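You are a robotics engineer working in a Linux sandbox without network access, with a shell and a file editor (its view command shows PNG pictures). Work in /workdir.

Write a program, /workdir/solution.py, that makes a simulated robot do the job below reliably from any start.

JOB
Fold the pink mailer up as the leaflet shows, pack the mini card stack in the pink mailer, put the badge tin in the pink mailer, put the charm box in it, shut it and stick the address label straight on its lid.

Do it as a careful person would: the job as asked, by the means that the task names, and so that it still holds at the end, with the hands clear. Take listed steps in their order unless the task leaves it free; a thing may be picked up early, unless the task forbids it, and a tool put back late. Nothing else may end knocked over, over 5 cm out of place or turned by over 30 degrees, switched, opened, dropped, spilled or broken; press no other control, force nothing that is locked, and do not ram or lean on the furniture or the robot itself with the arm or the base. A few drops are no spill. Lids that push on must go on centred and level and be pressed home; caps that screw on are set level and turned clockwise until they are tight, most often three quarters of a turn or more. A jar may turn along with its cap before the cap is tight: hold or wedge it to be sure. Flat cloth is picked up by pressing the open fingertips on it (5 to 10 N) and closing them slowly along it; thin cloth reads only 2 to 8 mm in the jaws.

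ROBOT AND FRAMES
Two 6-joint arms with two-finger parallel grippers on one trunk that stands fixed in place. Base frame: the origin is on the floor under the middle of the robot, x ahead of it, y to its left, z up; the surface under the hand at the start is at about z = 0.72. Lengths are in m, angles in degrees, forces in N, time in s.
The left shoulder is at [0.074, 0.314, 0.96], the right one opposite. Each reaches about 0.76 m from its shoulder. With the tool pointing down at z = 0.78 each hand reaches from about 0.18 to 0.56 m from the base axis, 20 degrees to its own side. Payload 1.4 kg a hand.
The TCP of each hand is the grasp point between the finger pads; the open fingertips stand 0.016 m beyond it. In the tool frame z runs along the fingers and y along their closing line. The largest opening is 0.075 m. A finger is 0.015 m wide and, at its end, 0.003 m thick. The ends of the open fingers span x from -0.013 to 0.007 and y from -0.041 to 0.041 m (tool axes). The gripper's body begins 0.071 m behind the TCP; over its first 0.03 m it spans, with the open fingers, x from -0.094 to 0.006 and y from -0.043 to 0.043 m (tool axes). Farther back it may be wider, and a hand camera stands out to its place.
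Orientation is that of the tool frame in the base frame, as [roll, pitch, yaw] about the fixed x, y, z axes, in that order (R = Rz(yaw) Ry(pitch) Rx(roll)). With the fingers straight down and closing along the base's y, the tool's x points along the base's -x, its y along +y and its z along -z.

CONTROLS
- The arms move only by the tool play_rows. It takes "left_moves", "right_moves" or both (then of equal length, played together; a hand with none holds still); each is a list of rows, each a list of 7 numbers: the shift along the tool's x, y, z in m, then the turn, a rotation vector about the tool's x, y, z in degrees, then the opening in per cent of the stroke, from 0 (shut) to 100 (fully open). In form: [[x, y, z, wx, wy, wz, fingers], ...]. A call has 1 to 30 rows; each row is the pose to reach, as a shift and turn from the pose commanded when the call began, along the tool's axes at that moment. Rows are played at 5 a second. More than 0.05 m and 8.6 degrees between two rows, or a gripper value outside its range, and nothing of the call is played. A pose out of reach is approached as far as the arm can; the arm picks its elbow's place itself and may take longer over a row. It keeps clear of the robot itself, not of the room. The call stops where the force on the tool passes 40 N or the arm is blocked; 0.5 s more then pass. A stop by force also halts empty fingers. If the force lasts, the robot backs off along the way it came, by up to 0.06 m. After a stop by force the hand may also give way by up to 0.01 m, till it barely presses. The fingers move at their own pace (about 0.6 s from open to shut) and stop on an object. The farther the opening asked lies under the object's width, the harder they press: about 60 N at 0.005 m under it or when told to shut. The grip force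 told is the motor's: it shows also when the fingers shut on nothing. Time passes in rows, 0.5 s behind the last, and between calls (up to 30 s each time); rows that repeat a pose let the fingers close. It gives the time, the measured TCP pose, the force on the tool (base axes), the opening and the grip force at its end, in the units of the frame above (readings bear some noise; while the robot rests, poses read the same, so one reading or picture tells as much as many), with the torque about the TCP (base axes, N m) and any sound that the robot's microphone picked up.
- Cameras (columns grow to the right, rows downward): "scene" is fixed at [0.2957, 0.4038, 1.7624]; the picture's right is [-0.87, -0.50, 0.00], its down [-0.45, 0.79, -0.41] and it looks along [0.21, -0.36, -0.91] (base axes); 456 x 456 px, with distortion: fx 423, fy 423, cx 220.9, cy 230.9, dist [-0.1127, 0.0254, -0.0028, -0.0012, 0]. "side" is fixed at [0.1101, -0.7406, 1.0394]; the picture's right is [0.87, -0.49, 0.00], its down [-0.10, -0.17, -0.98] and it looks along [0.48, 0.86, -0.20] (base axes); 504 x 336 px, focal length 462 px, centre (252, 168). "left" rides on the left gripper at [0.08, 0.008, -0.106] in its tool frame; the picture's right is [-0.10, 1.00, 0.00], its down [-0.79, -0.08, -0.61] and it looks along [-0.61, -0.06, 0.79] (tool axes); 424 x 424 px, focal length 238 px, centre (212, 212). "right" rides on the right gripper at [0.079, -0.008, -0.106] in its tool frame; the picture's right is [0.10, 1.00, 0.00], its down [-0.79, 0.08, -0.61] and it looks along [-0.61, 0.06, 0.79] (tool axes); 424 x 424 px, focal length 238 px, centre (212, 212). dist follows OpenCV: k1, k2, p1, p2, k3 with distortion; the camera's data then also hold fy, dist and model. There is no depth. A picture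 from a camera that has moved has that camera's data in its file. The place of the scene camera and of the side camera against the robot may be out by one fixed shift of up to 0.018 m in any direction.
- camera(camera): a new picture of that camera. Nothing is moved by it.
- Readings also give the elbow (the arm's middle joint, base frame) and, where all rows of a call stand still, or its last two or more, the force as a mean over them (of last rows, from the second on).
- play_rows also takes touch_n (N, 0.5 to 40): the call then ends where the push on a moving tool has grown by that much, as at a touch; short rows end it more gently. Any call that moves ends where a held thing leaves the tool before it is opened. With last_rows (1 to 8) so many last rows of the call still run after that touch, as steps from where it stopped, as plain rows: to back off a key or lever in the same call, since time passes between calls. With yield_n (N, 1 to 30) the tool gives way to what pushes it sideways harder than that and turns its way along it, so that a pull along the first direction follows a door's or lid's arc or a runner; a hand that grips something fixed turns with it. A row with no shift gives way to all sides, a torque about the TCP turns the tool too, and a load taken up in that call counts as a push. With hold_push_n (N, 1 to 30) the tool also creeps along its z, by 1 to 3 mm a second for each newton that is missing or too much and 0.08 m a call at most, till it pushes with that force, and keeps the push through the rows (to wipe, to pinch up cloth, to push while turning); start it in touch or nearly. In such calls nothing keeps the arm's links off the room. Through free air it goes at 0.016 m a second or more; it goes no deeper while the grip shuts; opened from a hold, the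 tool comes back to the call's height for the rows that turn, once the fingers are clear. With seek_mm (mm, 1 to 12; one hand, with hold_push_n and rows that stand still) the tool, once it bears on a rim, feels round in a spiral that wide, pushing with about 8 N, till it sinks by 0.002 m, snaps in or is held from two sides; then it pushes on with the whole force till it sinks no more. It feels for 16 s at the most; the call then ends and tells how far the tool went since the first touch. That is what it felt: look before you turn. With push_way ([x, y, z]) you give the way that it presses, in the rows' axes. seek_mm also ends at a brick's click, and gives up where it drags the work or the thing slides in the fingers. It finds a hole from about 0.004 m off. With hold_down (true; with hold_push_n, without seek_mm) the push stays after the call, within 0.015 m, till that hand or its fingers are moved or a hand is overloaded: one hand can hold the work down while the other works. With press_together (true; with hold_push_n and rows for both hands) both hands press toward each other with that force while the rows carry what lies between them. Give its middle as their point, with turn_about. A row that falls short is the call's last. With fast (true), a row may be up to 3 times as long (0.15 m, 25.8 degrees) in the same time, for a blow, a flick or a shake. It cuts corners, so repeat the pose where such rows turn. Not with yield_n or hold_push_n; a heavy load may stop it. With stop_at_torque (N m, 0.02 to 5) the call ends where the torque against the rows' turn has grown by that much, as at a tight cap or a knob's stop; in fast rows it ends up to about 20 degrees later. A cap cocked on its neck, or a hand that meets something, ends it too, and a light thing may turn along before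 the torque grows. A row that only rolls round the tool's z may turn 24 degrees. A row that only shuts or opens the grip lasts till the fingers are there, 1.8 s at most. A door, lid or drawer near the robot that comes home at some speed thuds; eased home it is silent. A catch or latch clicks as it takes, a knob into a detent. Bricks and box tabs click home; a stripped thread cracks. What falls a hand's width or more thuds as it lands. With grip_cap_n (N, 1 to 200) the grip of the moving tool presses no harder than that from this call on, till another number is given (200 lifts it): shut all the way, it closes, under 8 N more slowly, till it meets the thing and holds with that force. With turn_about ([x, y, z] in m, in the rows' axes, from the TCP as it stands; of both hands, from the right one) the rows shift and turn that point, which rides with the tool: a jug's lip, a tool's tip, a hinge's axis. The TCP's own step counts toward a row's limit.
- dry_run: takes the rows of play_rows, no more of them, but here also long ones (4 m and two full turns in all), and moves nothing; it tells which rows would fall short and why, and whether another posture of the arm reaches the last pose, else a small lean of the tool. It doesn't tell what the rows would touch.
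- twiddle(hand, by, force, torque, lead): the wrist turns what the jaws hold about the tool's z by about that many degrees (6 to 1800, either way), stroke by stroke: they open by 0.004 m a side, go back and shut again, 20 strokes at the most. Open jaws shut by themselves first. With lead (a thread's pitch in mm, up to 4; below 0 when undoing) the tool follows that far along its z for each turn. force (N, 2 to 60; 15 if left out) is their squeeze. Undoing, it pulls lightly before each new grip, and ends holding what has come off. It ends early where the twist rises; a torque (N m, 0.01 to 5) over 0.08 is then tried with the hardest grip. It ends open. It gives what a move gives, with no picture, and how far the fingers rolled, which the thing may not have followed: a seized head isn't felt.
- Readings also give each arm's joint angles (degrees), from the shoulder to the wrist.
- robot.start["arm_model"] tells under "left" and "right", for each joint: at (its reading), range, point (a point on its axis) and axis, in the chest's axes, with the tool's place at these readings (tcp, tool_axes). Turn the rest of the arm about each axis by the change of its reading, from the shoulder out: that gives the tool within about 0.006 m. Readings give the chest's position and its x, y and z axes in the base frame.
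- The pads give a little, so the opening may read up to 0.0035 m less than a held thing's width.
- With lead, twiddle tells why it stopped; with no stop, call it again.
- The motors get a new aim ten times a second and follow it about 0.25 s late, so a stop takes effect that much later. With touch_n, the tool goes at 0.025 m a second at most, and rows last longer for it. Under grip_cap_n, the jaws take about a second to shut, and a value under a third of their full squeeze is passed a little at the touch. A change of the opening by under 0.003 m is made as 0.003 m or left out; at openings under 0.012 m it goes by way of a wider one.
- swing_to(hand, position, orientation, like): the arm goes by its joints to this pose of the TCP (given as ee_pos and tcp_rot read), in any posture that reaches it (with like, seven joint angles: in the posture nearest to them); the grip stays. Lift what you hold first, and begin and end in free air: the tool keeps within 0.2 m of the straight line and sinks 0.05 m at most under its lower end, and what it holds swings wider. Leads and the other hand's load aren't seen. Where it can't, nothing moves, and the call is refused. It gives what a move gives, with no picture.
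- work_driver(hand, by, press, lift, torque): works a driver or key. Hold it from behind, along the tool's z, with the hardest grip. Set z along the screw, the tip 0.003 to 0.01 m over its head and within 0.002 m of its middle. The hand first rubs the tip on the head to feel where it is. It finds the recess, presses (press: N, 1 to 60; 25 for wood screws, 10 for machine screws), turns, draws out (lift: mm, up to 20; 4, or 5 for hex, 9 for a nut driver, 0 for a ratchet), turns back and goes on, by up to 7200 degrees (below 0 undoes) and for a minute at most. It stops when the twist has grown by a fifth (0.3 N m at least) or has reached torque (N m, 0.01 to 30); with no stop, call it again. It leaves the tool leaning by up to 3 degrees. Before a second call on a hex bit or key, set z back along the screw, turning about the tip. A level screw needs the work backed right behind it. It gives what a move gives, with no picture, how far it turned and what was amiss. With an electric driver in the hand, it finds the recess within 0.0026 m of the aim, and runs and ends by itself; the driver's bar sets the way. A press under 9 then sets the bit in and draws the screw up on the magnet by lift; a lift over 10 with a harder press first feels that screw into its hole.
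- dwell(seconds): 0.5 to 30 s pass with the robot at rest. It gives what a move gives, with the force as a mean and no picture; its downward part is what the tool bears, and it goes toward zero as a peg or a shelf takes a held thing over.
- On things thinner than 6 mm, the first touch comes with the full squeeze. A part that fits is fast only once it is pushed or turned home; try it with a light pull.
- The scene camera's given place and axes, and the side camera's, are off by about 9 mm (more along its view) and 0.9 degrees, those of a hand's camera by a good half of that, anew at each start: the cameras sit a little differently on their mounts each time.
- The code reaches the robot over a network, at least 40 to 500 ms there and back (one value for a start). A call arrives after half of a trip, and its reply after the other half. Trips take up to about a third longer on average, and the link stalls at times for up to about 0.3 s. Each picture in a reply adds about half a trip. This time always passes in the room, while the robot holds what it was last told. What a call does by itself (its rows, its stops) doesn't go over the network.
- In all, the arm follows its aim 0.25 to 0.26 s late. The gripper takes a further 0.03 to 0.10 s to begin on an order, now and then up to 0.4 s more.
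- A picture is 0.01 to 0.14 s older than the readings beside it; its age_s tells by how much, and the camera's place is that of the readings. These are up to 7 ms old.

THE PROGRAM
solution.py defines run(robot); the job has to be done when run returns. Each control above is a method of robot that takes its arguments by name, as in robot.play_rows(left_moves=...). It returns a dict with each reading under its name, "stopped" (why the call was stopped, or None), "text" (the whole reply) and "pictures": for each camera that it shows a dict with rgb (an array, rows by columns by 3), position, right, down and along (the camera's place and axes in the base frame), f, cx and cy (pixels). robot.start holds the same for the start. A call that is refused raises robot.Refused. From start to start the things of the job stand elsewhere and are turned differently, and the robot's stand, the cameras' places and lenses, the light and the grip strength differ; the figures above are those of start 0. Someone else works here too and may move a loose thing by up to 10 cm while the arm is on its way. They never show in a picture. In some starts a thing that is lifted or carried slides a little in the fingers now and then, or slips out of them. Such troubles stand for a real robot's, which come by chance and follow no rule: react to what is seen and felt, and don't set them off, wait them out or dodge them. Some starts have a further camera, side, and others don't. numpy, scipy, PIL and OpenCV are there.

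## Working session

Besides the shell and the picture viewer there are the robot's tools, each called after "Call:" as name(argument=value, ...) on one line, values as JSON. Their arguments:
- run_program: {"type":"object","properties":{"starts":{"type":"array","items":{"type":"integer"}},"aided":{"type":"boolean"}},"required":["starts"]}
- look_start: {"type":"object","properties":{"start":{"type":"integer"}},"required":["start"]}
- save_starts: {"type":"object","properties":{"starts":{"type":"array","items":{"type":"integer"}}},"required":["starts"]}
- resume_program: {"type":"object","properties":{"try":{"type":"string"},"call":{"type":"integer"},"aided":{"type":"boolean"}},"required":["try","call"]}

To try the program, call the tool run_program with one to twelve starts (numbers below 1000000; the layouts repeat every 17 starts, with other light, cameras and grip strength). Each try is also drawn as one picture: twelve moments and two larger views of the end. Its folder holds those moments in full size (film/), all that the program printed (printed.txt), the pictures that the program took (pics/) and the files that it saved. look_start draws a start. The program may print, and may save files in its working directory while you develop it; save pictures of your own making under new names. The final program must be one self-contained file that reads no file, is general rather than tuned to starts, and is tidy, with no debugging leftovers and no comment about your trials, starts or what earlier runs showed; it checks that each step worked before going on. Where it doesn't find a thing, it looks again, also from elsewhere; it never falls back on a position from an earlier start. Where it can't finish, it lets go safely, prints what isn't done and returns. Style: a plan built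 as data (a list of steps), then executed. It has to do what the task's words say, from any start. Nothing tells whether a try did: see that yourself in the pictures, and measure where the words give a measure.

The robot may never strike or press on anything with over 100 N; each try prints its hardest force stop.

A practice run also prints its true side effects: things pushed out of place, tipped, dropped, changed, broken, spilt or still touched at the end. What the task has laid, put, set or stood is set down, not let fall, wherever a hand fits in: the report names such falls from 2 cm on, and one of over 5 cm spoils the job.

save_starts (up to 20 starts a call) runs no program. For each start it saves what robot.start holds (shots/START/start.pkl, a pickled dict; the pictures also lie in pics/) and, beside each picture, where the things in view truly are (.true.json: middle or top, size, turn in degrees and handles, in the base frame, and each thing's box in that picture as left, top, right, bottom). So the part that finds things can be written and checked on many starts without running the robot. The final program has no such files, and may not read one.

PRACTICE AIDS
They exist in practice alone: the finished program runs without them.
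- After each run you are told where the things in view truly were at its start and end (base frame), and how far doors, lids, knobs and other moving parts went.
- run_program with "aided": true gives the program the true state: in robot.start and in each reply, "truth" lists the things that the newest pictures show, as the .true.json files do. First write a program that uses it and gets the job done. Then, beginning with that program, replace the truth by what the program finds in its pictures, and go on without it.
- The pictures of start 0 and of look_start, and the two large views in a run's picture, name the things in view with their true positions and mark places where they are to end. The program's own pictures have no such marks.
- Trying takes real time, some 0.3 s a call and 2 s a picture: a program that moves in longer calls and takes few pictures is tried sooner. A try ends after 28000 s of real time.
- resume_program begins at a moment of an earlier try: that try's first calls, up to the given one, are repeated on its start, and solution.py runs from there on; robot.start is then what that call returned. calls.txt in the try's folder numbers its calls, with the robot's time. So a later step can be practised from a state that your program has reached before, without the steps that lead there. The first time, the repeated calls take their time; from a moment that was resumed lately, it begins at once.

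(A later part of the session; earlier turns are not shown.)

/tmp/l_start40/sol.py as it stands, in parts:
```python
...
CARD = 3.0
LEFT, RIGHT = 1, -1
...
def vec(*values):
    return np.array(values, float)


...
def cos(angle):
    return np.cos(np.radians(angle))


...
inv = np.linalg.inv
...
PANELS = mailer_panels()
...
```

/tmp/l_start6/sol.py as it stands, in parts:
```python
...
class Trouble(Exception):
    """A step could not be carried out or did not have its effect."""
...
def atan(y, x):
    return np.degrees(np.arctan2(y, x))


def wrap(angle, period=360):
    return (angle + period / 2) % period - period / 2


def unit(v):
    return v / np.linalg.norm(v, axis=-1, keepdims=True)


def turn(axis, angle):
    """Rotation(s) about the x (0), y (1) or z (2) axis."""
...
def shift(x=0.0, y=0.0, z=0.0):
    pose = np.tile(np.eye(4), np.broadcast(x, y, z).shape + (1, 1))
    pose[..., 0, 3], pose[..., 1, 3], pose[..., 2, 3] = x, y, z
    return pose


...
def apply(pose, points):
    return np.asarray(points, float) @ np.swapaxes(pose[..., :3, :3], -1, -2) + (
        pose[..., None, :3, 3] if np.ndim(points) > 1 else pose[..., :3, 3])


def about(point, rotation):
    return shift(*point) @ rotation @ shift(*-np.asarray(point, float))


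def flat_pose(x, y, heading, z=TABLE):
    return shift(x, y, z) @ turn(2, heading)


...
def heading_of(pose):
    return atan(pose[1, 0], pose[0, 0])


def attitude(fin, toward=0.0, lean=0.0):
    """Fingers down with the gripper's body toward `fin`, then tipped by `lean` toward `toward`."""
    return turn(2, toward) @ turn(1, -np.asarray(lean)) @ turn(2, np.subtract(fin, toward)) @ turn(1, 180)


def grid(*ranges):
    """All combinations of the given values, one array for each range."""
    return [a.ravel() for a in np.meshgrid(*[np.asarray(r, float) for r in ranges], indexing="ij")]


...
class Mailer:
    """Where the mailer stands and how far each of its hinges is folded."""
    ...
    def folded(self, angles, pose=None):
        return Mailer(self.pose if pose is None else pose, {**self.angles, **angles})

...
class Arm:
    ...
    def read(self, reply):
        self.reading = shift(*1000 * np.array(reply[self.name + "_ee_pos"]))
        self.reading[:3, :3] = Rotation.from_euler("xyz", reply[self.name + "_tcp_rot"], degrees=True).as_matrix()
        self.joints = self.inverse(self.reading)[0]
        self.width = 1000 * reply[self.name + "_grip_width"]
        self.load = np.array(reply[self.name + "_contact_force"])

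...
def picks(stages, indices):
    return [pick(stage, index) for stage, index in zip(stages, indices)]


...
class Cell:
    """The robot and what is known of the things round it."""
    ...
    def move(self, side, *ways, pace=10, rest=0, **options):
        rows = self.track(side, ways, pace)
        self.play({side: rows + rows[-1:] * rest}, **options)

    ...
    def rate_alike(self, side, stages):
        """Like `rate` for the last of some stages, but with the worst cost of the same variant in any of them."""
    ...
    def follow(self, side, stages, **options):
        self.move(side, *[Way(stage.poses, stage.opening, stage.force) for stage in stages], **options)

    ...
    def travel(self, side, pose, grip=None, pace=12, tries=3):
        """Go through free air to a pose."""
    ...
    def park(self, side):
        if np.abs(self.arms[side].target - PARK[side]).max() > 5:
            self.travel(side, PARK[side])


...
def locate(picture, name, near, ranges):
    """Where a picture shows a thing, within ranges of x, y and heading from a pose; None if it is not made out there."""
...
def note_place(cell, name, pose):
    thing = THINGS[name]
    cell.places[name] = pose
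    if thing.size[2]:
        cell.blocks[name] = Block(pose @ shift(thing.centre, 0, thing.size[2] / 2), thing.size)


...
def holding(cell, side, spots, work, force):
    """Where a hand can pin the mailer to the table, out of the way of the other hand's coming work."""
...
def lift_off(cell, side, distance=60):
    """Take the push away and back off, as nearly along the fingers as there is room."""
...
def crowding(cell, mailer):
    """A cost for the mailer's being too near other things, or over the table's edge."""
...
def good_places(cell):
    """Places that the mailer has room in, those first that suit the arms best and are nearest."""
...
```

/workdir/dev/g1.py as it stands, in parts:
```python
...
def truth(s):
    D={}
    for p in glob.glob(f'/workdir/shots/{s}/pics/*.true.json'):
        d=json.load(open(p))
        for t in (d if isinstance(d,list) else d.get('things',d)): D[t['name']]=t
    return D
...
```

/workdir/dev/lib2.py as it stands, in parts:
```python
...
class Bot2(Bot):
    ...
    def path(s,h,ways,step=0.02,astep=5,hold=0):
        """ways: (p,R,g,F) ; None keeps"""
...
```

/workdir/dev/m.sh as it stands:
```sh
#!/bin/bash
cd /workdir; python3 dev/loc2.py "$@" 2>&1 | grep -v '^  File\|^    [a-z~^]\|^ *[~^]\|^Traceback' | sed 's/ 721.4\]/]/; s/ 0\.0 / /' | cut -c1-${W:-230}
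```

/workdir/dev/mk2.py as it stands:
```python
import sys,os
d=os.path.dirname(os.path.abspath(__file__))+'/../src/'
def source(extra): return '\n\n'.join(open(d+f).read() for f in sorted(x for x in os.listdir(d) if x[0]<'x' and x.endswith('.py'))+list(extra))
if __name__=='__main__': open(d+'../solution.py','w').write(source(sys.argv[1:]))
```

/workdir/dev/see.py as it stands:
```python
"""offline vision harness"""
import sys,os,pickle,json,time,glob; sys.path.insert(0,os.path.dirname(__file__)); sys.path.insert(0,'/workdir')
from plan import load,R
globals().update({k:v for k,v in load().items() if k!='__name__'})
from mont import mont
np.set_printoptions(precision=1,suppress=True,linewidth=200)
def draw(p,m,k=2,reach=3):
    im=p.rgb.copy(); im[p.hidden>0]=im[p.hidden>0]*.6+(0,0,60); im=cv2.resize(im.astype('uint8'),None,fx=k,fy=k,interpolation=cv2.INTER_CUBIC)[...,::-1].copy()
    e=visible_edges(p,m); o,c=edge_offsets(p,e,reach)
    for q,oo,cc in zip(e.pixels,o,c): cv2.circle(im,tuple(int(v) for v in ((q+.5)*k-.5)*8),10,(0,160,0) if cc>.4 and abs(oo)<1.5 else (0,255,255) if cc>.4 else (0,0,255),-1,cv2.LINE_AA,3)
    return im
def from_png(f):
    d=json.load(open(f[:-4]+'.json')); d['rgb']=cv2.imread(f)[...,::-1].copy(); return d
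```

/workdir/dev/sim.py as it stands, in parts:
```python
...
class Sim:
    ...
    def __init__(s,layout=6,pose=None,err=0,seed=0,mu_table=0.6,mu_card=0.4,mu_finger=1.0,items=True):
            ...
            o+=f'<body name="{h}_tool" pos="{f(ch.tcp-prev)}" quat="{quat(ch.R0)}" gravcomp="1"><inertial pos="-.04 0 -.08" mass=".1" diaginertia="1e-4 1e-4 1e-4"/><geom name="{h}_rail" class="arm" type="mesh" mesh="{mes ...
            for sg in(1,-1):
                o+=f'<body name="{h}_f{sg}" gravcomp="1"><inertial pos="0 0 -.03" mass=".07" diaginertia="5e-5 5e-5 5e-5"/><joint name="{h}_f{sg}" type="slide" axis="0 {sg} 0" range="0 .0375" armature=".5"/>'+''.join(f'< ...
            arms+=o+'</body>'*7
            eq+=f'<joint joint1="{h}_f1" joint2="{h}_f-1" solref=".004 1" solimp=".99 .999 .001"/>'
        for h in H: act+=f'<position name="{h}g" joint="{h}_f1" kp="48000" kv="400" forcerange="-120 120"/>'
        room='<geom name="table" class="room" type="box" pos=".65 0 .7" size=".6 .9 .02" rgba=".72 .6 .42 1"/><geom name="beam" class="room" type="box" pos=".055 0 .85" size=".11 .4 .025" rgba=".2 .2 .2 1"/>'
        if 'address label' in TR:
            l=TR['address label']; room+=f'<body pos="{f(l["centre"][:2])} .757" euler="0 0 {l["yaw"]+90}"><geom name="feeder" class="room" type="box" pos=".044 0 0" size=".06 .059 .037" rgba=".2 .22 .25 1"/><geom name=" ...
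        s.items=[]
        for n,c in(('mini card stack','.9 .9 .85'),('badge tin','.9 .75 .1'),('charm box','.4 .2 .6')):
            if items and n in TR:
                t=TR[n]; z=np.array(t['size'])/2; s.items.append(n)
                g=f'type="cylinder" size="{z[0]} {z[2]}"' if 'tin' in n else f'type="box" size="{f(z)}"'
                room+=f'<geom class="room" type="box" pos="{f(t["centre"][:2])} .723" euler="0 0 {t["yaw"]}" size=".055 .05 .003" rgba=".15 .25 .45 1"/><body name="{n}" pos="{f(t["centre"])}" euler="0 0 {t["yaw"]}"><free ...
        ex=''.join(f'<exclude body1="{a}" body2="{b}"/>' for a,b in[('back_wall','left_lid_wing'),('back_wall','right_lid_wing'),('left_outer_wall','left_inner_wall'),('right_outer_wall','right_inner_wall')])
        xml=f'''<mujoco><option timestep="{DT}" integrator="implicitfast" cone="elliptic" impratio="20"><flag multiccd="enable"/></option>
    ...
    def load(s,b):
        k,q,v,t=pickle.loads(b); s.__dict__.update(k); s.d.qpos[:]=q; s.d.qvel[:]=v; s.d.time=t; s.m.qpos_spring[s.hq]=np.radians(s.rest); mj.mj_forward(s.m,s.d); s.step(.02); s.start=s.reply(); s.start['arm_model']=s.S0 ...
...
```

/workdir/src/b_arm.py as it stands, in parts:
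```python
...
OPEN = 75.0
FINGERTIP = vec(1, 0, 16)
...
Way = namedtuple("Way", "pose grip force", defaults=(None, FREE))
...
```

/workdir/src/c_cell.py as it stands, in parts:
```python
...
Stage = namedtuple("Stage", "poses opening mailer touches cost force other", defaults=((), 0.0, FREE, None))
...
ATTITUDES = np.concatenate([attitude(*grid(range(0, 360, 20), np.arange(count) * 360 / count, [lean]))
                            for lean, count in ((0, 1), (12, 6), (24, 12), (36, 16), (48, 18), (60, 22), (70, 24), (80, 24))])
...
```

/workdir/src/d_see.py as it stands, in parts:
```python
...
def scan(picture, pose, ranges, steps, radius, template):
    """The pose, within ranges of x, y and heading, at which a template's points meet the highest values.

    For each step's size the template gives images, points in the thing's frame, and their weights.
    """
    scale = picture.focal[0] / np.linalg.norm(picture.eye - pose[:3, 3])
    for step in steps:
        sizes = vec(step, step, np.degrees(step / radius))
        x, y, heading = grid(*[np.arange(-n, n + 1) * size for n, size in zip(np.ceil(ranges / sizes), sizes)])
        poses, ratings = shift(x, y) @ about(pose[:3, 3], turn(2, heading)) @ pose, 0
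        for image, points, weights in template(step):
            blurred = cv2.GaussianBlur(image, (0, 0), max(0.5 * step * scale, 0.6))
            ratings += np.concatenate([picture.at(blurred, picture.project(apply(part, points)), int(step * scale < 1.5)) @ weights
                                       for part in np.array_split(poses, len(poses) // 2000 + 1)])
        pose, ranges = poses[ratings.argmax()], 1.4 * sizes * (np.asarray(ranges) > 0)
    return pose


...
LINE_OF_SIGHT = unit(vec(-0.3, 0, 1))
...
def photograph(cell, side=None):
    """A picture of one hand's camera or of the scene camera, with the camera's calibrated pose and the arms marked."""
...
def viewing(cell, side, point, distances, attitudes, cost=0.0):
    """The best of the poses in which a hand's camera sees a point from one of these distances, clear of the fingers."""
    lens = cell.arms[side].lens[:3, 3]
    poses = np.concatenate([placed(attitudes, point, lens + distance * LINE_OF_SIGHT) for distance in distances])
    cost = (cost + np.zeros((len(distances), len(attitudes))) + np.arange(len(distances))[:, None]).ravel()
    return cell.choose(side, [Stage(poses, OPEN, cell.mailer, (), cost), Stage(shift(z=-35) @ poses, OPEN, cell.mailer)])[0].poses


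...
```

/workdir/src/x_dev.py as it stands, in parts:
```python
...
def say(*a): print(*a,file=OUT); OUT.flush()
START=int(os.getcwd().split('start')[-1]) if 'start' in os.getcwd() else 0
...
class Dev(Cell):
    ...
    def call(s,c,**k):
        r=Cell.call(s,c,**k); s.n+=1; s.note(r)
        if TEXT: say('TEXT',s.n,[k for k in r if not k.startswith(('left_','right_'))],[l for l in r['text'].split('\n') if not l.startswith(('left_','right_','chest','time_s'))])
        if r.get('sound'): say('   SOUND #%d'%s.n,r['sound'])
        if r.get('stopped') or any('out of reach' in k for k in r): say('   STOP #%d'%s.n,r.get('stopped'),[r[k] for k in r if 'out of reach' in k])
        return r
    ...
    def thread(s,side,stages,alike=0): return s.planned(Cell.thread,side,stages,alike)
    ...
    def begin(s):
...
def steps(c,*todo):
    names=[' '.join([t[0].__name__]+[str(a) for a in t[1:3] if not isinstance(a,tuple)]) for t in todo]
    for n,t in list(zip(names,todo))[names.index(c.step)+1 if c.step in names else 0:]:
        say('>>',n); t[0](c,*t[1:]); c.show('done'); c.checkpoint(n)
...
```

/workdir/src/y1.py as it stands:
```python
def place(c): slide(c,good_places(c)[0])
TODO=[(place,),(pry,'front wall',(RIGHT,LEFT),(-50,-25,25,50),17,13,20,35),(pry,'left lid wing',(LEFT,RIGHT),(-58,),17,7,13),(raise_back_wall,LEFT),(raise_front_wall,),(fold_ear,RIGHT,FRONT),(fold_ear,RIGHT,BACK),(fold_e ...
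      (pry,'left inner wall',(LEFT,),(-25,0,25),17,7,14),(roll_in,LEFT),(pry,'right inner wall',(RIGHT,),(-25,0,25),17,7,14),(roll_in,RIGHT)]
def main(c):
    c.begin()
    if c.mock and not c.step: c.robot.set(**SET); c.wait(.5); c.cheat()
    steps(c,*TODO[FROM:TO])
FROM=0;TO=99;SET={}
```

```bash
cd /workdir && (dev/m.sh 6 x_dev.py y1.py "G={'FROM':0,'TO':3,'VERBOSE':0}" mu_table=.6 | cut -c1-150 | head -24) & (cd /workdir; sleep 1; dev/m.sh 14 x_dev.py y1.py "G={'FROM':3,'TO':9,'SET':dict(fw=20,llw=20),'VERBOSE':0}" "pose=(.42,-.04,0)" mu_table=.9 | head -30); wait; python3 - <<'E'
import sys; sys.path.insert(0,'/workdir/dev')
from g1 import *
for s in range(17):
    c=Cell(R(s)); T=truth(s); m=T['pink mailer']; c.mailer=Mailer(flat_pose(1000*m['centre'][0],1000*m['centre'][1],m['yaw']+90))
    for n,(P,) in pickle.load(open('/workdir/dev/places.pkl','rb'))[s].items(): note_place(c,n,P)
    t=time.time(); g=good_places(c); print(s,round(crowding(c,c.mailer)),len(g),[(np.r_[p[:2,3],heading_of(p)].round().astype(int).tolist(),round(crowding(c,c.mailer.folded({},p)))) for p in g[:3]],round(time.time()-t))
E
```

```text
>> place
   slide 101 1.0 [  8.9  84.8 -18. ]
   slide 36 1.12 [ -2.4  13.9 -10.9]
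   slide 27 1.6 [ 3.9  3.7 -8.7]
   slide 26 1.6 [ 5.1  2.3 -8.3]
   slide 26 1.6 [ 5.1  2.1 -8.3]
   slide 25 1.6 [ 5.1  1.9 -8.2]
   slide 25 1.6 [ 5.1  1.8 -8.2]
   slide 25 1.6 [ 5.1  1.8 -8.2]
   slide 25 1.6 [ 5.2  1.7 -8.2]
   slide 25 1.6 [ 5.1  1.7 -8.2]
sol.Trouble: the mailer does not slide to its place

near {'d': 0.089, 'who': ('left_cap7', 'beam'), 'call': 9} hits []
>> raise_back_wall 1
#15 t62 done | [416.1 -37.7] 5.3 fw=20 bw=59 l=15 llw=13
>> raise_front_wall
#26 t99 done | [416.4 -37.8] 5.4 fw=76 bw=59 l=14 llw=13
>> fold_ear -1 -1
#36 t129 done | [416.5 -37.8] 5.4 fw=75 bw=59 l=14 llw=13 rfe=74
>> fold_ear -1 1
   NO WAY right [416. -38.   5.]
   NO WAY right [370. -50.   5.]
   NO WAY right [385. -10.  15.]
   NO WAY right [400. -50.  -5.]
   NO WAY right [370. -90.   5.]
   NO WAY right [370. -30.  -5.]
   NO WAY right [370. -70.  -5.]
   NO WAY right [415. -10.  20.]
   NO WAY right [430. -30. -10.]
   NO WAY right [400. -90.  -5.]
   NO WAY right [385. -50. -15.]
   NO WAY right [415. -70. -15.]
   slide 54 1.0 [ 43.9 -31.7   0.4]
   slide 2 1.04 [ 1.5 -0.3  0.1]
   [sim #45] row 8 {'left': [-2.6, 3.0, 28.3, -0.1, -0.2, -0.0], 'right': [-24.7, -25.0, 27.6, -0.9, -1.4, -0.6]} {('table', 'base'): np.float64(2.5), ('table', 'left_outer_wall'): np.float64(17.2), ('table', 'left_wall_top'): np.
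   STOP #45 force on right []
sol.Trouble: a move ended early (force on right)

near {'d': 0.021, 'who': ('right_cap4', 'beam'), 'call': 21} hits [('rf-1_0', 'label')]
0 0 33 [([400, -30, 0], 0), ([400, -10, 10], 0), ([385, -30, 20], 1)] 2
1 0 10 [([445, -70, 5], 0), ([445, -90, 15], 0), ([445, -110, 5], 0)] 2
2 50 15 [([355, -150, 20], 0), ([325, -150, 15], 1), ([385, -170, 25], 0)] 2
3 184 10 [([340, -130, 15], 1), ([325, -130, 25], 0), ([340, -150, 5], 0)] 2
4 0 76 [([400, -50, 10], 0), ([385, -50, 0], 0), ([430, -50, 5], 0)] 2
5 0 30 [([385, -90, 15], 0), ([415, -110, 20], 0), ([385, -110, 25], 0)] 2
6 0 67 [([385, -50, 10], 0), ([385, -30, 0], 0), ([415, -50, 5], 0)] 2
7 79 4 [([325, -130, 30], 0), ([325, -130, 0], 13), ([325, -150, -20], 2)] 2
8 10 28 [([340, -130, 25], 0), ([400, -170, 10], 0), ([415, -150, -10], 2)] 2
9 143 52 [([370, -70, 10], 0), ([355, -70, 20], 0), ([355, -70, 0], 0)] 2
10 0 20 [([355, 10, 5], 0), ([370, 10, 20], 0), ([385, 10, 0], 2)] 2
11 72 46 [([385, -90, 10], 0), ([340, -70, 10], 0), ([370, -90, 0], 0)] 2
12 27 16 [([385, -30, 15], 1), ([385, -30, 0], 0), ([355, -30, 5], 0)] 2
13 0 39 [([340, -110, 20], 0), ([370, -130, 25], 0), ([385, -150, 5], 0)] 2
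14 8 10 [([415, -30, -5], 1), ([415, -10, 20], 0), ([415, -10, 5], 4)] 2
15 0 112 [([385, -50, 10], 0), ([400, -50, 0], 0), ([415, -30, 10], 0)] 2
16 244 9 [([325, -130, 10], 0), ([340, -150, 20], 0), ([325, -170, 10], 0)] 2
```

```bash
cd /workdir && python3 - <<'E'
s=open('/workdir/src/d_see.py').read()
s=s.replace("poses, ratings = shift(x, y) @ about(pose[:3, 3], turn(2, heading)) @ pose, 0","poses, ratings = pose @ shift(x, y) @ turn(2, heading), 0")
open('/workdir/src/d_see.py','w').write(s)
E
cat > src/h_label.py <<'E'
# ---------------------------------------------------------------- labelling

LABEL = "address label"
LABEL_GRIP = shift(14 - LABEL_LENGTH / 2)


def examine(cell, side, name, distance=200):
    """Bring a hand's camera over a thing and find its place there."""
    centre = apply(cell.places[name], vec(0, 0, THINGS[name].size[2]))
    attitudes = ATTITUDES[(ATTITUDES[:, 2, :3] @ LINE_OF_SIGHT) < -cos(40)]
    cell.travel(side, viewing(cell, side, centre, (distance, distance + 40), attitudes, 30 * (1 + attitudes[:, 2, :3] @ LINE_OF_SIGHT)), OPEN)
    picture = photograph(cell, side)
    pose = locate(picture, name, cell.places[name], (120, 120, THINGS[name].ranges[2]))
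    cell.found(picture, name, pose)
    if pose is None:
        raise Trouble(f"the {name} is not where it was")
    note_place(cell, name, pose)


def label_grips():
    """Tool poses, in the label's frame, that pinch its free end, and what speaks against each."""
    yaw, pitch, fin = grid(range(-50, 51, 10), range(20, 56, 5), (90, -90))
    return LABEL_GRIP @ turn(2, yaw) @ attitude(fin, 0, 90 - pitch) @ shift(*-FINGERTIP), (yaw / 15) ** 2 + ((pitch - 20) / 10) ** 2


def peeling(cell):
    """Stages that take the label by the end that stands out from the feeder and draw it off."""
    grips, cost = label_grips()
    label = cell.places[LABEL] @ shift(z=FEEDER_TOP)
    return [Stage(label @ motion @ grips @ shift(z=-back), opening, cell.mailer, touches, cost)
            for motion, back, opening, touches in ((shift(z=5), 45, 36, ()), (shift(), 0, 36, (LABEL,)), (shift(), 0, 0, (LABEL,)),
                                                   (shift(-10, 0, 12), 0, 0, (LABEL,)), (shift(-15, 0, 70), 0, 0, ()))]
E
cat > src/y3.py <<'E'
def found(s,p,name,pose):
    t=s.truth.get(name); say(f'   found #{s.n}',name,round(p.rating,2),pose is not None and t and np.r_[(inv(s.G)@pose)[:2,3]-1000*np.array(t['centre'][:2]),wrap(heading_of(inv(s.G)@pose)-t['yaw']-90*(name=='address label'),180)])
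Dev.found=found
def lab(c,tag,*cams):
    for k in cams: 
        if not c.mock and (k!='side' or 'side' in c.robot.start['pictures']): c.call('camera',camera=k)
    t=c.truth[LABEL]; a=c.arms[RIGHT]; P=inv(a.pose@shift(*FINGERTIP))@c.G@flat_pose(*1000*np.array(t['centre'][:2]),t['yaw']+90,1000*t['centre'][2])
    say(f'#{c.n} {tag}',{k:v for k,v in t.items() if k not in('name','box','size')},LABEL in c.fresh,'in tool',P[:3,3],'w%.1f'%a.width,a.load)
def label_test(c):
    if not c.mock: examine(c,RIGHT,LABEL)
    grips,cost=label_grips(); st=peeling(c); spot=c.mailer.pose@shift(SPOT,0,CARD)
    def lay(up,back=0,opening=0): return Stage(shift(z=up)@spot@grips@shift(z=-back),opening,c.mailer,tuple(PANELS),cost)
    st2=[lay(70),lay(4),lay(6,40,10)]
    cost2=c.rate_alike(RIGHT,st2)[1]; st[0]=st[0]._replace(cost=cost+cost2); v=c.thread(RIGHT,st,4); w=picks(st,v); w2=picks(st2,v)
    g=grips[v[0]]; pitch=np.degrees(np.arcsin(-g[2,2])); say('pitch',pitch,'yaw',atan(g[1,2],g[0,2]))
    c.travel(RIGHT,w[0].poses,36); lab(c,'before','right')
    c.follow(RIGHT,w[1:2],pace=6); lab(c,'at','right','side')
    c.move(RIGHT,Way(None,0),rest=3,grip_cap_n=CAP); lab(c,'shut','right','side')
    c.follow(RIGHT,w[3:4],pace=3); lab(c,'peel','right','side')
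    c.follow(RIGHT,w[4:],pace=8); lab(c,'up','right','side')
    c.travel(RIGHT,w2[0].poses,pace=8); lab(c,'over','right','side')
    pin=holding(c,LEFT,[(SPOT+25,0)],w2[1:],6)
    c.travel(LEFT,pin.poses@shift(z=-70),0); lab(c,'watch','left')
    for up in (45,30,18,10,4):
        c.move(RIGHT,Way(shift(z=up-4)@w2[1].poses),pace=4); lab(c,f'down {up}','left','right')
    c.move(LEFT,Way(shift(z=8)@pin.poses),pace=12); c.move(LEFT,Way(pin.poses),Way(None,None,pin.force),pace=4); lab(c,'pinned','left','right')
    c.move(RIGHT,Way(shift(z=3)@w2[1].poses,8),rest=2,grip_cap_n=200); lab(c,'open','left','right')
    for back in (10,20,40):
        c.move(RIGHT,Way(shift(*-back*unit(w2[1].poses[:3,2]*(1,1,0))+(0,0,3))@w2[1].poses),pace=4); lab(c,f'back {back}','left','right')
    lift_off(c,RIGHT); c.park(RIGHT)
    c.move(LEFT,Way(shift(*-55*c.mailer.pose[:3,0])@pin.poses,None,pin.force/2),pace=6); lab(c,'wiped','left')
    lift_off(c,LEFT); lab(c,'end','left','scene')
SPOT=20; CAP=10
def main(c):
    global CAP
    c.begin()
    if START>16 or c.mock:
        CAP=5 if START>33 else 200; steps(c,(label_test,))
    else: steps(c,*TODO)
E
dev/m.sh 6 x_dev.py y1.py y3.py film=2 | cut -c1-120 | grep -v '^#'; for l in 0 4 15; do dev/m.sh $l x_dev.py y1.py y3.py | cut -c1-120 | grep -v '^#'; done
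```

```text
>> label_test
   thread right 0.1s room 8 effort 8 {} 102/12/55
pitch 35.00000000000001 yaw -19.99999999999999
   NO WAY left [379.  35.  -8.]
sol.Trouble: no clear way for the left hand

near {'d': 0.055, 'who': ('right_cap2', 'beam'), 'call': 5} hits [('rf-1_0', 'label'), ('rf1_0', 'label')]
>> label_test
   thread right 0.1s room 33 effort 5 {} 59/-31/55
pitch 35.00000000000001 yaw 8.565820408377599e-15
   [sim #7] row 3 {'left': [3.1, 4.6, 0.9, -0.9, 0.8, 0.1], 'right': [24.1, -8.2, -31.4, -0.6, -0.2, -0.2]} {('label', '
   STOP #7 force on right []
sol.Trouble: a move ended early (force on right)

near {'d': 0.1, 'who': ('left_cap1', 'beam'), 'call': 1} hits [('rf-1_0', 'label'), ('rf1_0', 'label')]
>> label_test
   thread right 0.1s room 15 effort 5 {} 104/14/55
pitch 35.00000000000001 yaw 8.565820408377599e-15
   [sim #7] row 1 {'left': [-3.5, -4.4, -0.9, 1.0, -0.7, -0.2], 'right': [27.3, -7.0, -29.3, -0.7, -0.9, -0.3]} {('label
   STOP #7 force on right []
sol.Trouble: a move ended early (force on right)

near {'d': 0.089, 'who': ('right_cap2', 'beam'), 'call': 4} hits [('rf-1_0', 'label'), ('rf1_0', 'label')]
>> label_test
   thread right 0.1s room 4 effort 8 {} 85/-5/55
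pitch 35.00000000000001 yaw -9.999999999999991
   NO WAY left [407. -16. -15.]
sol.Trouble: no clear way for the left hand

near {'d': 0.05, 'who': ('right_cap2', 'beam'), 'call': 5} hits [('rf-1_0', 'label'), ('rf1_0', 'label')]
```

```bash
cd /workdir && sed -i 's/^SPOT=20/SPOT=12/' src/y3.py && sed -i 's/<geom name="label"/<geom name="label" contype="0" conaffinity="0"/' dev/sim.py; grep -o '.\{60\}name="label".\{100\}' dev/sim.py; for l in 6 15 4; do dev/m.sh $l x_dev.py y1.py y3.py film=2 | cut -c1-150 | grep -v '^#'; done; python3 dev/mk2.py x_dev.py y1.py y3.py
```

```text
=".044 0 0" size=".06 .059 .037" rgba=".2 .22 .25 1"/><geom name="label" contype="0" conaffinity="0" class="room" type="box" pos="0 0 .038" size=".039 .027 .0005" rgba="1 1
>> label_test
   thread right 0.1s room 8 effort 8 {} 102/12/55
pitch 35.00000000000001 yaw -19.99999999999999
   thread left 0.2s room 22 effort 4 {} 80/-90/24
near {'d': 0.0, 'who': ('right_cap4', 'beam'), 'call': 22} hits [('rcap4', 'beam')]
>> label_test
   thread right 0.1s room 4 effort 8 {} 85/-5/55
pitch 35.00000000000001 yaw -9.999999999999991
   thread left 0.2s room 25 effort 4 {} 80/-90/24
near {'d': 0.004, 'who': ('right_cap4', 'beam'), 'call': 21} hits []
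>> label_test
   thread right 0.1s room 15 effort 5 {} 104/14/55
pitch 35.00000000000001 yaw 8.565820408377599e-15
   thread left 0.1s room 12 effort 4 {} 80/-60/12
near {'d': 0.012, 'who': ('right_cap4', 'beam'), 'call': 22} hits []
```

```bash
cd /workdir && sed -i 's/for back in (10,20,40)/for back in (8,16,28)/' src/y3.py && python3 dev/mk2.py x_dev.py y1.py y3.py
```

```text
(no output)
```

Call:
run_program(starts=[6,14,15,21,34], aided=true)

```text
start 6: the program ran to its end; ended at 256 s after 137 calls; force stops 0; side effects: none; picture: runs/042_start6/film.png
truly, at the start (base frame, m): pink mailer middle [0.379, 0.035, 0.721], turned -98.0 degrees; mini card stack middle [0.535, 0.41, 0.734], turned 20.0 degrees; pink mailer inside top [0.383, 0.034, 0.723], turned -98.0 degrees; badge tin middle [0.579, 0.329, 0.734], turned 6.0 degrees; charm box middle [0.576, 0.234, 0.734], turned 11.0 degrees; address label middle [0.458, -0.385, 0.795], turned -66.0 degrees; pink mailer right front ear middle [0.284, -0.061, 0.721], turned to -0.0 degrees (shut 90.0, open 0.0); pink mailer front wall middle [0.297, 0.046, 0.721], turned to 0.0 degrees (shut 90.0, open 0.0); pink mailer right outer wall middle [0.363, -0.084, 0.721], turned to -0.0 degrees (shut 90.0, open 0.0); pink mailer right wall top middle [0.358, -0.118, 0.721], turned to -0.0 degrees (shut 90.0, open 0.0); pink mailer right inner wall middle [0.354, -0.152, 0.721], turned to -0.0 degrees (shut 90.0, open 0.0); pink mailer right back ear middle [0.445, -0.082, 0.721], turned to 0.0 degrees (shut 90.0, open 0.0); pink mailer back wall middle [0.461, 0.024, 0.721], turned to -0.0 degrees (shut 90.0, open 0.0); pink mailer left front ear middle [0.312, 0.152, 0.721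], turned to -0.0 degrees (shut 90.0, open 0.0); pink mailer left outer wall middle [0.395, 0.154, 0.721], turned to -0.0 degrees (shut 90.0, open 0.0); pink mailer right lid wing middle [0.528, -0.086, 0.721], turned to 0.0 degrees (shut 90.0, open 0.0)
truly, at the end (base frame, m): pink mailer middle [0.396, -0.051, 0.721], turned -85.0 degrees; mini card stack middle [0.535, 0.41, 0.734], turned 20.0 degrees; pink mailer inside top [0.4, -0.051, 0.723], turned -85.0 degrees; badge tin middle [0.579, 0.329, 0.734], turned 6.0 degrees; charm box middle [0.576, 0.234, 0.734], turned 11.0 degrees; address label middle [0.458, -0.385, 0.795], turned -66.0 degrees; pink mailer front wall middle [0.314, -0.058, 0.722], turned to 0.1 degrees (shut 90.0, open 0.0); pink mailer left front ear middle [0.306, 0.049, 0.722], turned to 0.0 degrees (shut 90.0, open 0.0); pink mailer left outer wall middle [0.387, 0.068, 0.722], turned to 0.0 degrees (shut 90.0, open 0.0); pink mailer back wall middle [0.479, -0.045, 0.721], turned to -0.0 degrees (shut 90.0, open 0.0); pink mailer left wall top middle [0.384, 0.103, 0.722], turned to 0.0 degrees (shut 90.0, open 0.0); pink mailer right front ear middle [0.324, -0.165, 0.722], turned to 0.0 degrees (shut 90.0, open 0.0); pink mailer left back ear middle [0.469, 0.062, 0.722], turned to 0.0 degrees (shut 90.0, open 0.0); pink mailer right outer wall middle [0.406, -0.171, 0.722], turned to 0.0 degrees (shut 90.0, open 0.0); pink mailer left inner wall middle [0.381, 0.137, 0.722], turned to 0.0 degrees (shut 90.0, open 0.0); pink mailer right back ear middle [0.486, -0.152, 0.722], turned to 0.1 degrees (shut 90.0, open 0.0)
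truly, parts that move: pink mailer right front ear turns from 90 (shut) to 0 (open) degrees: -0 at the start, -0 to -0 on the way, 0 at the end; pink mailer front wall turns from 90 (shut) to 0 (open) degrees: 0 at the start, 0 to 0.1 on the way, 0.1 at the end; pink mailer right outer wall turns from 90 (shut) to 0 (open) degrees: -0 at the start, -0 to -0 on the way, 0 at the end; pink mailer right wall top turns from 90 (shut) to 0 (open) degrees: -0 at the start, -0 to -0 on the way, 0 at the end; pink mailer right inner wall turns from 90 (shut) to 0 (open) degrees: -0 at the start, -0 to -0 on the way, 0 at the end; pink mailer right back ear turns from 90 (shut) to 0 (open) degrees: 0 at the start, 0 to 0.1 on the way, 0.1 at the end; pink mailer back wall turns from 90 (shut) to 0 (open) degrees: -0 at the start, -0 to -0 on the way, -0 at the end; pink mailer left front ear turns from 90 (shut) to 0 (open) degrees: -0 at the start, -0 to -0 on the way, 0 at the end

start 14: the program ran to its end; ended at 238 s after 138 calls; force stops 0; side effects: none; picture: runs/042_start14/film.png
truly, at the start (base frame, m): pink mailer middle [0.421, -0.03, 0.721], turned -114.0 degrees; mini card stack middle [0.392, 0.455, 0.734], turned 1.0 degrees; pink mailer inside top [0.425, -0.032, 0.723], turned -114.0 degrees; badge tin middle [0.407, 0.364, 0.734], turned -13.0 degrees; charm box middle [0.372, 0.276, 0.734], turned -8.0 degrees; address label middle [0.516, -0.315, 0.795], turned -88.0 degrees; pink mailer left front ear middle [0.39, 0.101, 0.721], turned to -0.0 degrees (shut 90.0, open 0.0); pink mailer front wall middle [0.345, 0.003, 0.721], turned to 0.0 degrees (shut 90.0, open 0.0); pink mailer left outer wall middle [0.47,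 0.079, 0.721], turned to -0.0 degrees (shut 90.0, open 0.0); pink mailer left wall top middle [0.484, 0.111, 0.721], turned to -0.0 degrees (shut 90.0, open 0.0); pink mailer left inner wall middle [0.497, 0.142, 0.721], turned to -0.0 degrees (shut 90.0, open 0.0); pink mailer right inner wall middle [0.345, -0.203, 0.721], turned to -0.0 degrees (shut 90.0, open 0.0); gift project board middle [0.377, 0.366, 0.723], turned -3.0 degrees; pink mailer right wall top middle [0.359, -0.172, 0.721], turned to -0.0 degrees (shut 90.0, open 0.0); label feeder middle [0.56, -0.313, 0.757], turned -88.0 degrees; pink mailer right front ear middle [0.303, -0.096, 0.721], turned to -0.0 degrees (shut 90.0, open 0.0)
truly, at the end (base frame, m): pink mailer middle [0.391, -0.039, 0.722], turned -99.0 degrees; mini card stack middle [0.392, 0.455, 0.734], turned 1.0 degrees; pink mailer inside top [0.395, -0.04, 0.723], turned -99.0 degrees; badge tin middle [0.407, 0.364, 0.734], turned -13.0 degrees; charm box middle [0.372, 0.276, 0.734], turned -8.0 degrees; address label middle [0.516, -0.315, 0.795], turned -88.0 degrees; pink mailer front wall middle [0.31, -0.026, 0.722], turned to -0.0 degrees (shut 90.0, open 0.0); pink mailer right front ear middle [0.293, -0.132, 0.722], turned to 0.1 degrees (shut 90.0, open 0.0); pink mailer right outer wall middle [0.372, -0.157, 0.722], turned to 0.0 degrees (shut 90.0, open 0.0); pink mailer left front ear middle [0.328, 0.08, 0.722], turned to 0.0 degrees (shut 90.0, open 0.0); pink mailer back wall middle [0.473, -0.052, 0.722], turned to -0.0 degrees (shut 90.0, open 0.0); pink mailer left outer wall middle [0.411, 0.079, 0.722], turned to 0.0 degrees (shut 90.0, open 0.0); pink mailer right back ear middle [0.454, -0.158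, 0.722], turned to 0.1 degrees (shut 90.0, open 0.0); pink mailer left wall top middle [0.416, 0.114, 0.722], turned to 0.1 degrees (shut 90.0, open 0.0); pink mailer left back ear middle [0.489, 0.054, 0.722], turned to 0.1 degrees (shut 90.0, open 0.0); pink mailer right inner wall middle [0.361, -0.225, 0.722], turned to -0.0 degrees (shut 90.0, open 0.0)
truly, parts that move: pink mailer left front ear turns from 90 (shut) to 0 (open) degrees: -0 at the start, -0 to -0 on the way, 0 at the end; pink mailer front wall turns from 90 (shut) to 0 (open) degrees: 0 at the start, 0 to 0.3 on the way, -0 at the end; pink mailer left outer wall turns from 90 (shut) to 0 (open) degrees: -0 at the start, -0 to -0 on the way, 0 at the end; pink mailer left wall top turns from 90 (shut) to 0 (open) degrees: -0 at the start, -0 to 0.1 on the way, 0.1 at the end; pink mailer left inner wall turns from 90 (shut) to 0 (open) degrees: -0 at the start, -0 to -0 on the way, -0 at the end; pink mailer right inner wall turns from 90 (shut) to 0 (open) degrees: -0 at the start, -0 to -0 on the way, -0 at the end; pink mailer right wall top turns from 90 (shut) to 0 (open) degrees: -0 at the start, -0 to -0 on the way, 0 at the end; pink mailer right front ear turns from 90 (shut) to 0 (open) degrees: -0 at the start, -0 to 0.1 on the way, 0.1 at the end

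start 15: the program ran to its end; ended at 221 s after 138 calls; force stops 0; side effects: none; picture: runs/042_start15/film.png
truly, at the start (base frame, m): pink mailer middle [0.407, -0.016, 0.721], turned -105.0 degrees; mini card stack middle [0.285, 0.364, 0.734], turned 99.0 degrees; pink mailer inside top [0.411, -0.017, 0.723], turned -105.0 degrees; badge tin middle [0.373, 0.392, 0.734], turned 85.0 degrees; charm box middle [0.466, 0.37, 0.734], turned 90.0 degrees; address label middle [0.425, -0.42, 0.795], turned -100.0 degrees; label feeder middle [0.468, -0.427, 0.757], turned -100.0 degrees; gift project board middle [0.376, 0.362, 0.723], turned 95.0 degrees; pink mailer left front ear middle [0.356, 0.109, 0.721], turned to -0.0 degrees (shut 90.0, open 0.0); pink mailer left inner wall middle [0.456, 0.166, 0.721], turned to -0.0 degrees (shut 90.0, open 0.0); pink mailer right inner wall middle [0.358, -0.198, 0.721], turned to -0.0 degrees (shut 90.0, open 0.0); pink mailer left wall top middle [0.447, 0.133, 0.721], turned to -0.0 degrees (shut 90.0, open 0.0); pink mailer left outer wall middle [0.438, 0.1, 0.721], turned to -0.0 degrees (shut 90.0, open 0.0); pink mailer right wall top middle [0.367, -0.166, 0.721], turned to -0.0 degrees (shut 90.0, open 0.0); pink mailer front wall middle [0.327, 0.005, 0.721], turned to 0.0 degrees (shut 90.0, open 0.0); pink mailer right outer wall middle [0.376, -0.132, 0.721], turned to -0.0 degrees (shut 90.0, open 0.0)
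truly, at the end (base frame, m): pink mailer middle [0.385, -0.055, 0.722], turned -86.0 degrees; mini card stack middle [0.285, 0.364, 0.734], turned 99.0 degrees; pink mailer inside top [0.389, -0.055, 0.723], turned -86.0 degrees; badge tin middle [0.373, 0.392, 0.734], turned 85.0 degrees; charm box middle [0.466, 0.37, 0.734], turned 90.0 degrees; address label middle [0.425, -0.42, 0.795], turned -100.0 degrees; pink mailer front wall middle [0.302, -0.06, 0.722], turned to 0.1 degrees (shut 90.0, open 0.0); pink mailer right outer wall middle [0.393, -0.175, 0.722], turned to 0.0 degrees (shut 90.0, open 0.0); pink mailer right front ear middle [0.311, -0.167, 0.722], turned to 0.1 degrees (shut 90.0, open 0.0); pink mailer back wall middle [0.468, -0.049, 0.722], turned to -0.0 degrees (shut 90.0, open 0.0); pink mailer right wall top middle [0.395, -0.209, 0.722], turned to -0.0 degrees (shut 90.0, open 0.0); pink mailer right back ear middle [0.473, -0.157, 0.722], turned to 0.0 degrees (shut 90.0, open 0.0); pink mailer left front ear middle [0.297, 0.047, 0.722], turned to 0.0 degrees (shut 90.0, open 0.0); pink mailer left outer wall middle [0.377, 0.065, 0.722], turned to -0.0 degrees (shut 90.0, open 0.0); pink mailer right inner wall middle [0.397, -0.243, 0.722], turned to -0.0 degrees (shut 90.0, open 0.0); pink mailer left back ear middle [0.459, 0.058, 0.722], turned to 0.1 degrees (shut 90.0, open 0.0)
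truly, parts that move: pink mailer left front ear turns from 90 (shut) to 0 (open) degrees: -0 at the start, -0 to -0 on the way, 0 at the end; pink mailer left inner wall turns from 90 (shut) to 0 (open) degrees: -0 at the start, -0 to -0 on the way, -0 at the end; pink mailer right inner wall turns from 90 (shut) to 0 (open) degrees: -0 at the start, -0 to -0 on the way, -0 at the end; pink mailer left wall top turns from 90 (shut) to 0 (open) degrees: -0 at the start, -0 to -0 on the way, 0 at the end; pink mailer left outer wall turns from 90 (shut) to 0 (open) degrees: -0 at the start, -0 to 0.1 on the way, -0 at the end; pink mailer right wall top turns from 90 (shut) to 0 (open) degrees: -0 at the start, -0 to -0 on the way, -0 at the end; pink mailer front wall turns from 90 (shut) to 0 (open) degrees: 0 at the start, 0 to 0.1 on the way, 0.1 at the end; pink mailer right outer wall turns from 90 (shut) to 0 (open) degrees: -0 at the start, -0 to 0.1 on the way, 0 at the end

start 21: the program ran to its end; ended at 170 s after 116 calls; force stops 0; side effects: none; picture: runs/042_start21/film.png
truly, at the start (base frame, m): pink mailer middle [0.464, -0.037, 0.721], turned -104.0 degrees; mini card stack middle [0.553, 0.349, 0.734], turned -85.0 degrees; pink mailer inside top [0.468, -0.038, 0.723], turned -104.0 degrees; badge tin middle [0.463, 0.327, 0.734], turned -99.0 degrees; charm box middle [0.373, 0.356, 0.734], turned -94.0 degrees; address label middle [0.507, -0.438, 0.795], turned -90.0 degrees; pink mailer right front ear middle [0.359, -0.121, 0.721], turned to -0.0 degrees (shut 90.0, open 0.0); pink mailer front wall middle [0.384, -0.017, 0.721], turned to 0.0 degrees (shut 90.0, open 0.0); pink mailer right outer wall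 middle [0.435, -0.153, 0.721], turned to -0.0 degrees (shut 90.0, open 0.0); pink mailer right wall top middle [0.426, -0.187, 0.721], turned to -0.0 degrees (shut 90.0, open 0.0); pink mailer right inner wall middle [0.418, -0.22, 0.721], turned to -0.0 degrees (shut 90.0, open 0.0); pink mailer left front ear middle [0.412, 0.087, 0.721], turned to -0.0 degrees (shut 90.0, open 0.0); pink mailer right back ear middle [0.517, -0.161, 0.721], turned to 0.0 degrees (shut 90.0, open 0.0); pink mailer back wall middle [0.545, -0.057, 0.721], turned to -0.0 degrees (shut 90.0, open 0.0); pink mailer left outer wall middle [0.494, 0.079, 0.721], turned to -0.0 degrees (shut 90.0, open 0.0); pink mailer left wall top middle [0.502, 0.113, 0.721], turned to -0.0 degrees (shut 90.0, open 0.0)
truly, at the end (base frame, m): pink mailer middle [0.433, -0.03, 0.722], turned -107.0 degrees; mini card stack middle [0.553, 0.349, 0.734], turned -85.0 degrees; pink mailer inside top [0.436, -0.031, 0.723], turned -107.0 degrees; badge tin middle [0.463, 0.327, 0.734], turned -99.0 degrees; charm box middle [0.373, 0.356, 0.734], turned -94.0 degrees; address label middle [0.443, -0.033, 0.724], turned -106.0 degrees; pink mailer back wall middle [0.512, -0.055, 0.722], turned to -0.0 degrees (shut 90.0, open 0.0); pink mailer left outer wall middle [0.468, 0.085, 0.722], turned to 0.0 degrees (shut 90.0, open 0.0); pink mailer front wall middle [0.354, -0.006, 0.722], turned to 0.0 degrees (shut 90.0, open 0.0); pink mailer left back ear middle [0.542, 0.049, 0.722], turned to 0.0 degrees (shut 90.0, open 0.0); pink mailer left front ear middle [0.386, 0.097, 0.722], turned to 0.0 degrees (shut 90.0, open 0.0); pink mailer left wall top middle [0.478, 0.118, 0.722], turned to 0.0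 degrees (shut 90.0, open 0.0); pink mailer right outer wall middle [0.397, -0.145, 0.722], turned to 0.0 degrees (shut 90.0, open 0.0); pink mailer left inner wall middle [0.488, 0.15, 0.722], turned to 0.0 degrees (shut 90.0, open 0.0); pink mailer right back ear middle [0.479, -0.157, 0.722], turned to 0.4 degrees (shut 90.0, open 0.0); pink mailer lid middle [0.59, -0.079, 0.722], turned to -0.0 degrees (shut 90.0, open 0.0)
truly, parts that move: pink mailer right front ear turns from 90 (shut) to 0 (open) degrees: -0 at the start, -0 to 0.4 on the way, 0.4 at the end; pink mailer front wall turns from 90 (shut) to 0 (open) degrees: 0 at the start, 0 to 0 on the way, 0 at the end; pink mailer right outer wall turns from 90 (shut) to 0 (open) degrees: -0 at the start, -0 to 0.4 on the way, 0 at the end; pink mailer right wall top turns from 90 (shut) to 0 (open) degrees: -0 at the start, -0 to -0 on the way, -0 at the end; pink mailer right inner wall turns from 90 (shut) to 0 (open) degrees: -0 at the start, -0 to -0 on the way, -0 at the end; pink mailer left front ear turns from 90 (shut) to 0 (open) degrees: -0 at the start, -0 to -0 on the way, 0 at the end; pink mailer right back ear turns from 90 (shut) to 0 (open) degrees: 0 at the start, 0 to 0.4 on the way, 0.4 at the end; pink mailer back wall turns from 90 (shut) to 0 (open) degrees: -0 at the start, -0 to -0 on the way, -0 at the end

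start 34: the program ran to its end; ended at 167 s after 115 calls; force stops 0; side effects: none; picture: runs/042_start34/film.png
truly, at the start (base frame, m): pink mailer middle [0.454, 0.009, 0.721], turned -91.0 degrees; mini card stack middle [0.682, 0.254, 0.734], turned -122.0 degrees; pink mailer inside top [0.458, 0.009, 0.723], turned -91.0 degrees; badge tin middle [0.597, 0.292, 0.734], turned -136.0 degrees; charm box middle [0.543, 0.369, 0.734], turned -131.0 degrees; address label middle [0.491, -0.324, 0.795], turned -122.0 degrees; pink mailer right front ear middle [0.372, -0.098, 0.721], turned to -0.0 degrees (shut 90.0, open 0.0); pink mailer front wall middle [0.372, 0.01, 0.721], turned to 0.0 degrees (shut 90.0, open 0.0); pink mailer right outer wall middle [0.453, -0.111, 0.721], turned to -0.0 degrees (shut 90.0, open 0.0); pink mailer right wall top middle [0.453, -0.146, 0.721], turned to -0.0 degrees (shut 90.0, open 0.0); pink mailer right inner wall middle [0.453, -0.18, 0.721], turned to -0.0 degrees (shut 90.0, open 0.0); pink mailer right back ear middle [0.535, -0.099, 0.721], turned to 0.0 degrees (shut 90.0, open 0.0); pink mailer left front ear middle [0.374, 0.117, 0.721], turned to -0.0 degrees (shut 90.0, open 0.0); pink mailer back wall middle [0.538, 0.008, 0.721], turned to -0.0 degrees (shut 90.0, open 0.0); pink mailer left outer wall middle [0.455, 0.129, 0.721], turned to -0.0 degrees (shut 90.0, open 0.0); pink mailer left wall top middle [0.456, 0.164, 0.721], turned to -0.0 degrees (shut 90.0, open 0.0)
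truly, at the end (base frame, m): pink mailer middle [0.429, 0.006, 0.721], turned -92.0 degrees; mini card stack middle [0.682, 0.254, 0.734], turned -122.0 degrees; pink mailer inside top [0.433, 0.006, 0.723], turned -92.0 degrees; badge tin middle [0.597, 0.292, 0.734], turned -136.0 degrees; charm box middle [0.543, 0.369, 0.734], turned -131.0 degrees; address label middle [0.44, 0.003, 0.723], turned -92.0 degrees; pink mailer left outer wall middle [0.433, 0.126, 0.722], turned to 0.0 degrees (shut 90.0, open 0.0); pink mailer back wall middle [0.512, 0.003, 0.721], turned to -0.0 degrees (shut 90.0, open 0.0); pink mailer front wall middle [0.347, 0.008, 0.722], turned to 0.0 degrees (shut 90.0, open 0.0); pink mailer left back ear middle [0.514, 0.111, 0.722], turned to 0.0 degrees (shut 90.0, open 0.0); pink mailer left front ear middle [0.351, 0.116, 0.722], turned to 0.0 degrees (shut 90.0, open 0.0); pink mailer left wall top middle [0.434, 0.161, 0.722], turned to 0.0 degrees (shut 90.0, open 0.0); pink mailer left inner wall middle [0.435, 0.195, 0.722], turned to 0.0 degrees (shut 90.0, open 0.0); pink mailer right outer wall middle [0.425, -0.114, 0.722], turned to 0.0 degrees (shut 90.0, open 0.0); pink mailer right back ear middle [0.507, -0.104, 0.722], turned to 0.3 degrees (shut 90.0, open 0.0); pink mailer lid middle [0.594, 0.001, 0.721], turned to 0.0 degrees (shut 90.0, open 0.0)
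truly, parts that move: pink mailer right front ear turns from 90 (shut) to 0 (open) degrees: -0 at the start, -0 to 0.2 on the way, 0.2 at the end; pink mailer front wall turns from 90 (shut) to 0 (open) degrees: 0 at the start, 0 to 0 on the way, 0 at the end; pink mailer right outer wall turns from 90 (shut) to 0 (open) degrees: -0 at the start, -0 to 0.3 on the way, 0 at the end; pink mailer right wall top turns from 90 (shut) to 0 (open) degrees: -0 at the start, -0 to -0 on the way, -0 at the end; pink mailer right inner wall turns from 90 (shut) to 0 (open) degrees: -0 at the start, -0 to -0 on the way, -0 at the end; pink mailer right back ear turns from 90 (shut) to 0 (open) degrees: 0 at the start, 0 to 0.3 on the way, 0.3 at the end; pink mailer left front ear turns from 90 (shut) to 0 (open) degrees: -0 at the start, -0 to -0 on the way, 0 at the end; pink mailer back wall turns from 90 (shut) to 0 (open) degrees: -0 at the start, -0 to -0 on the way, -0 at the end
```

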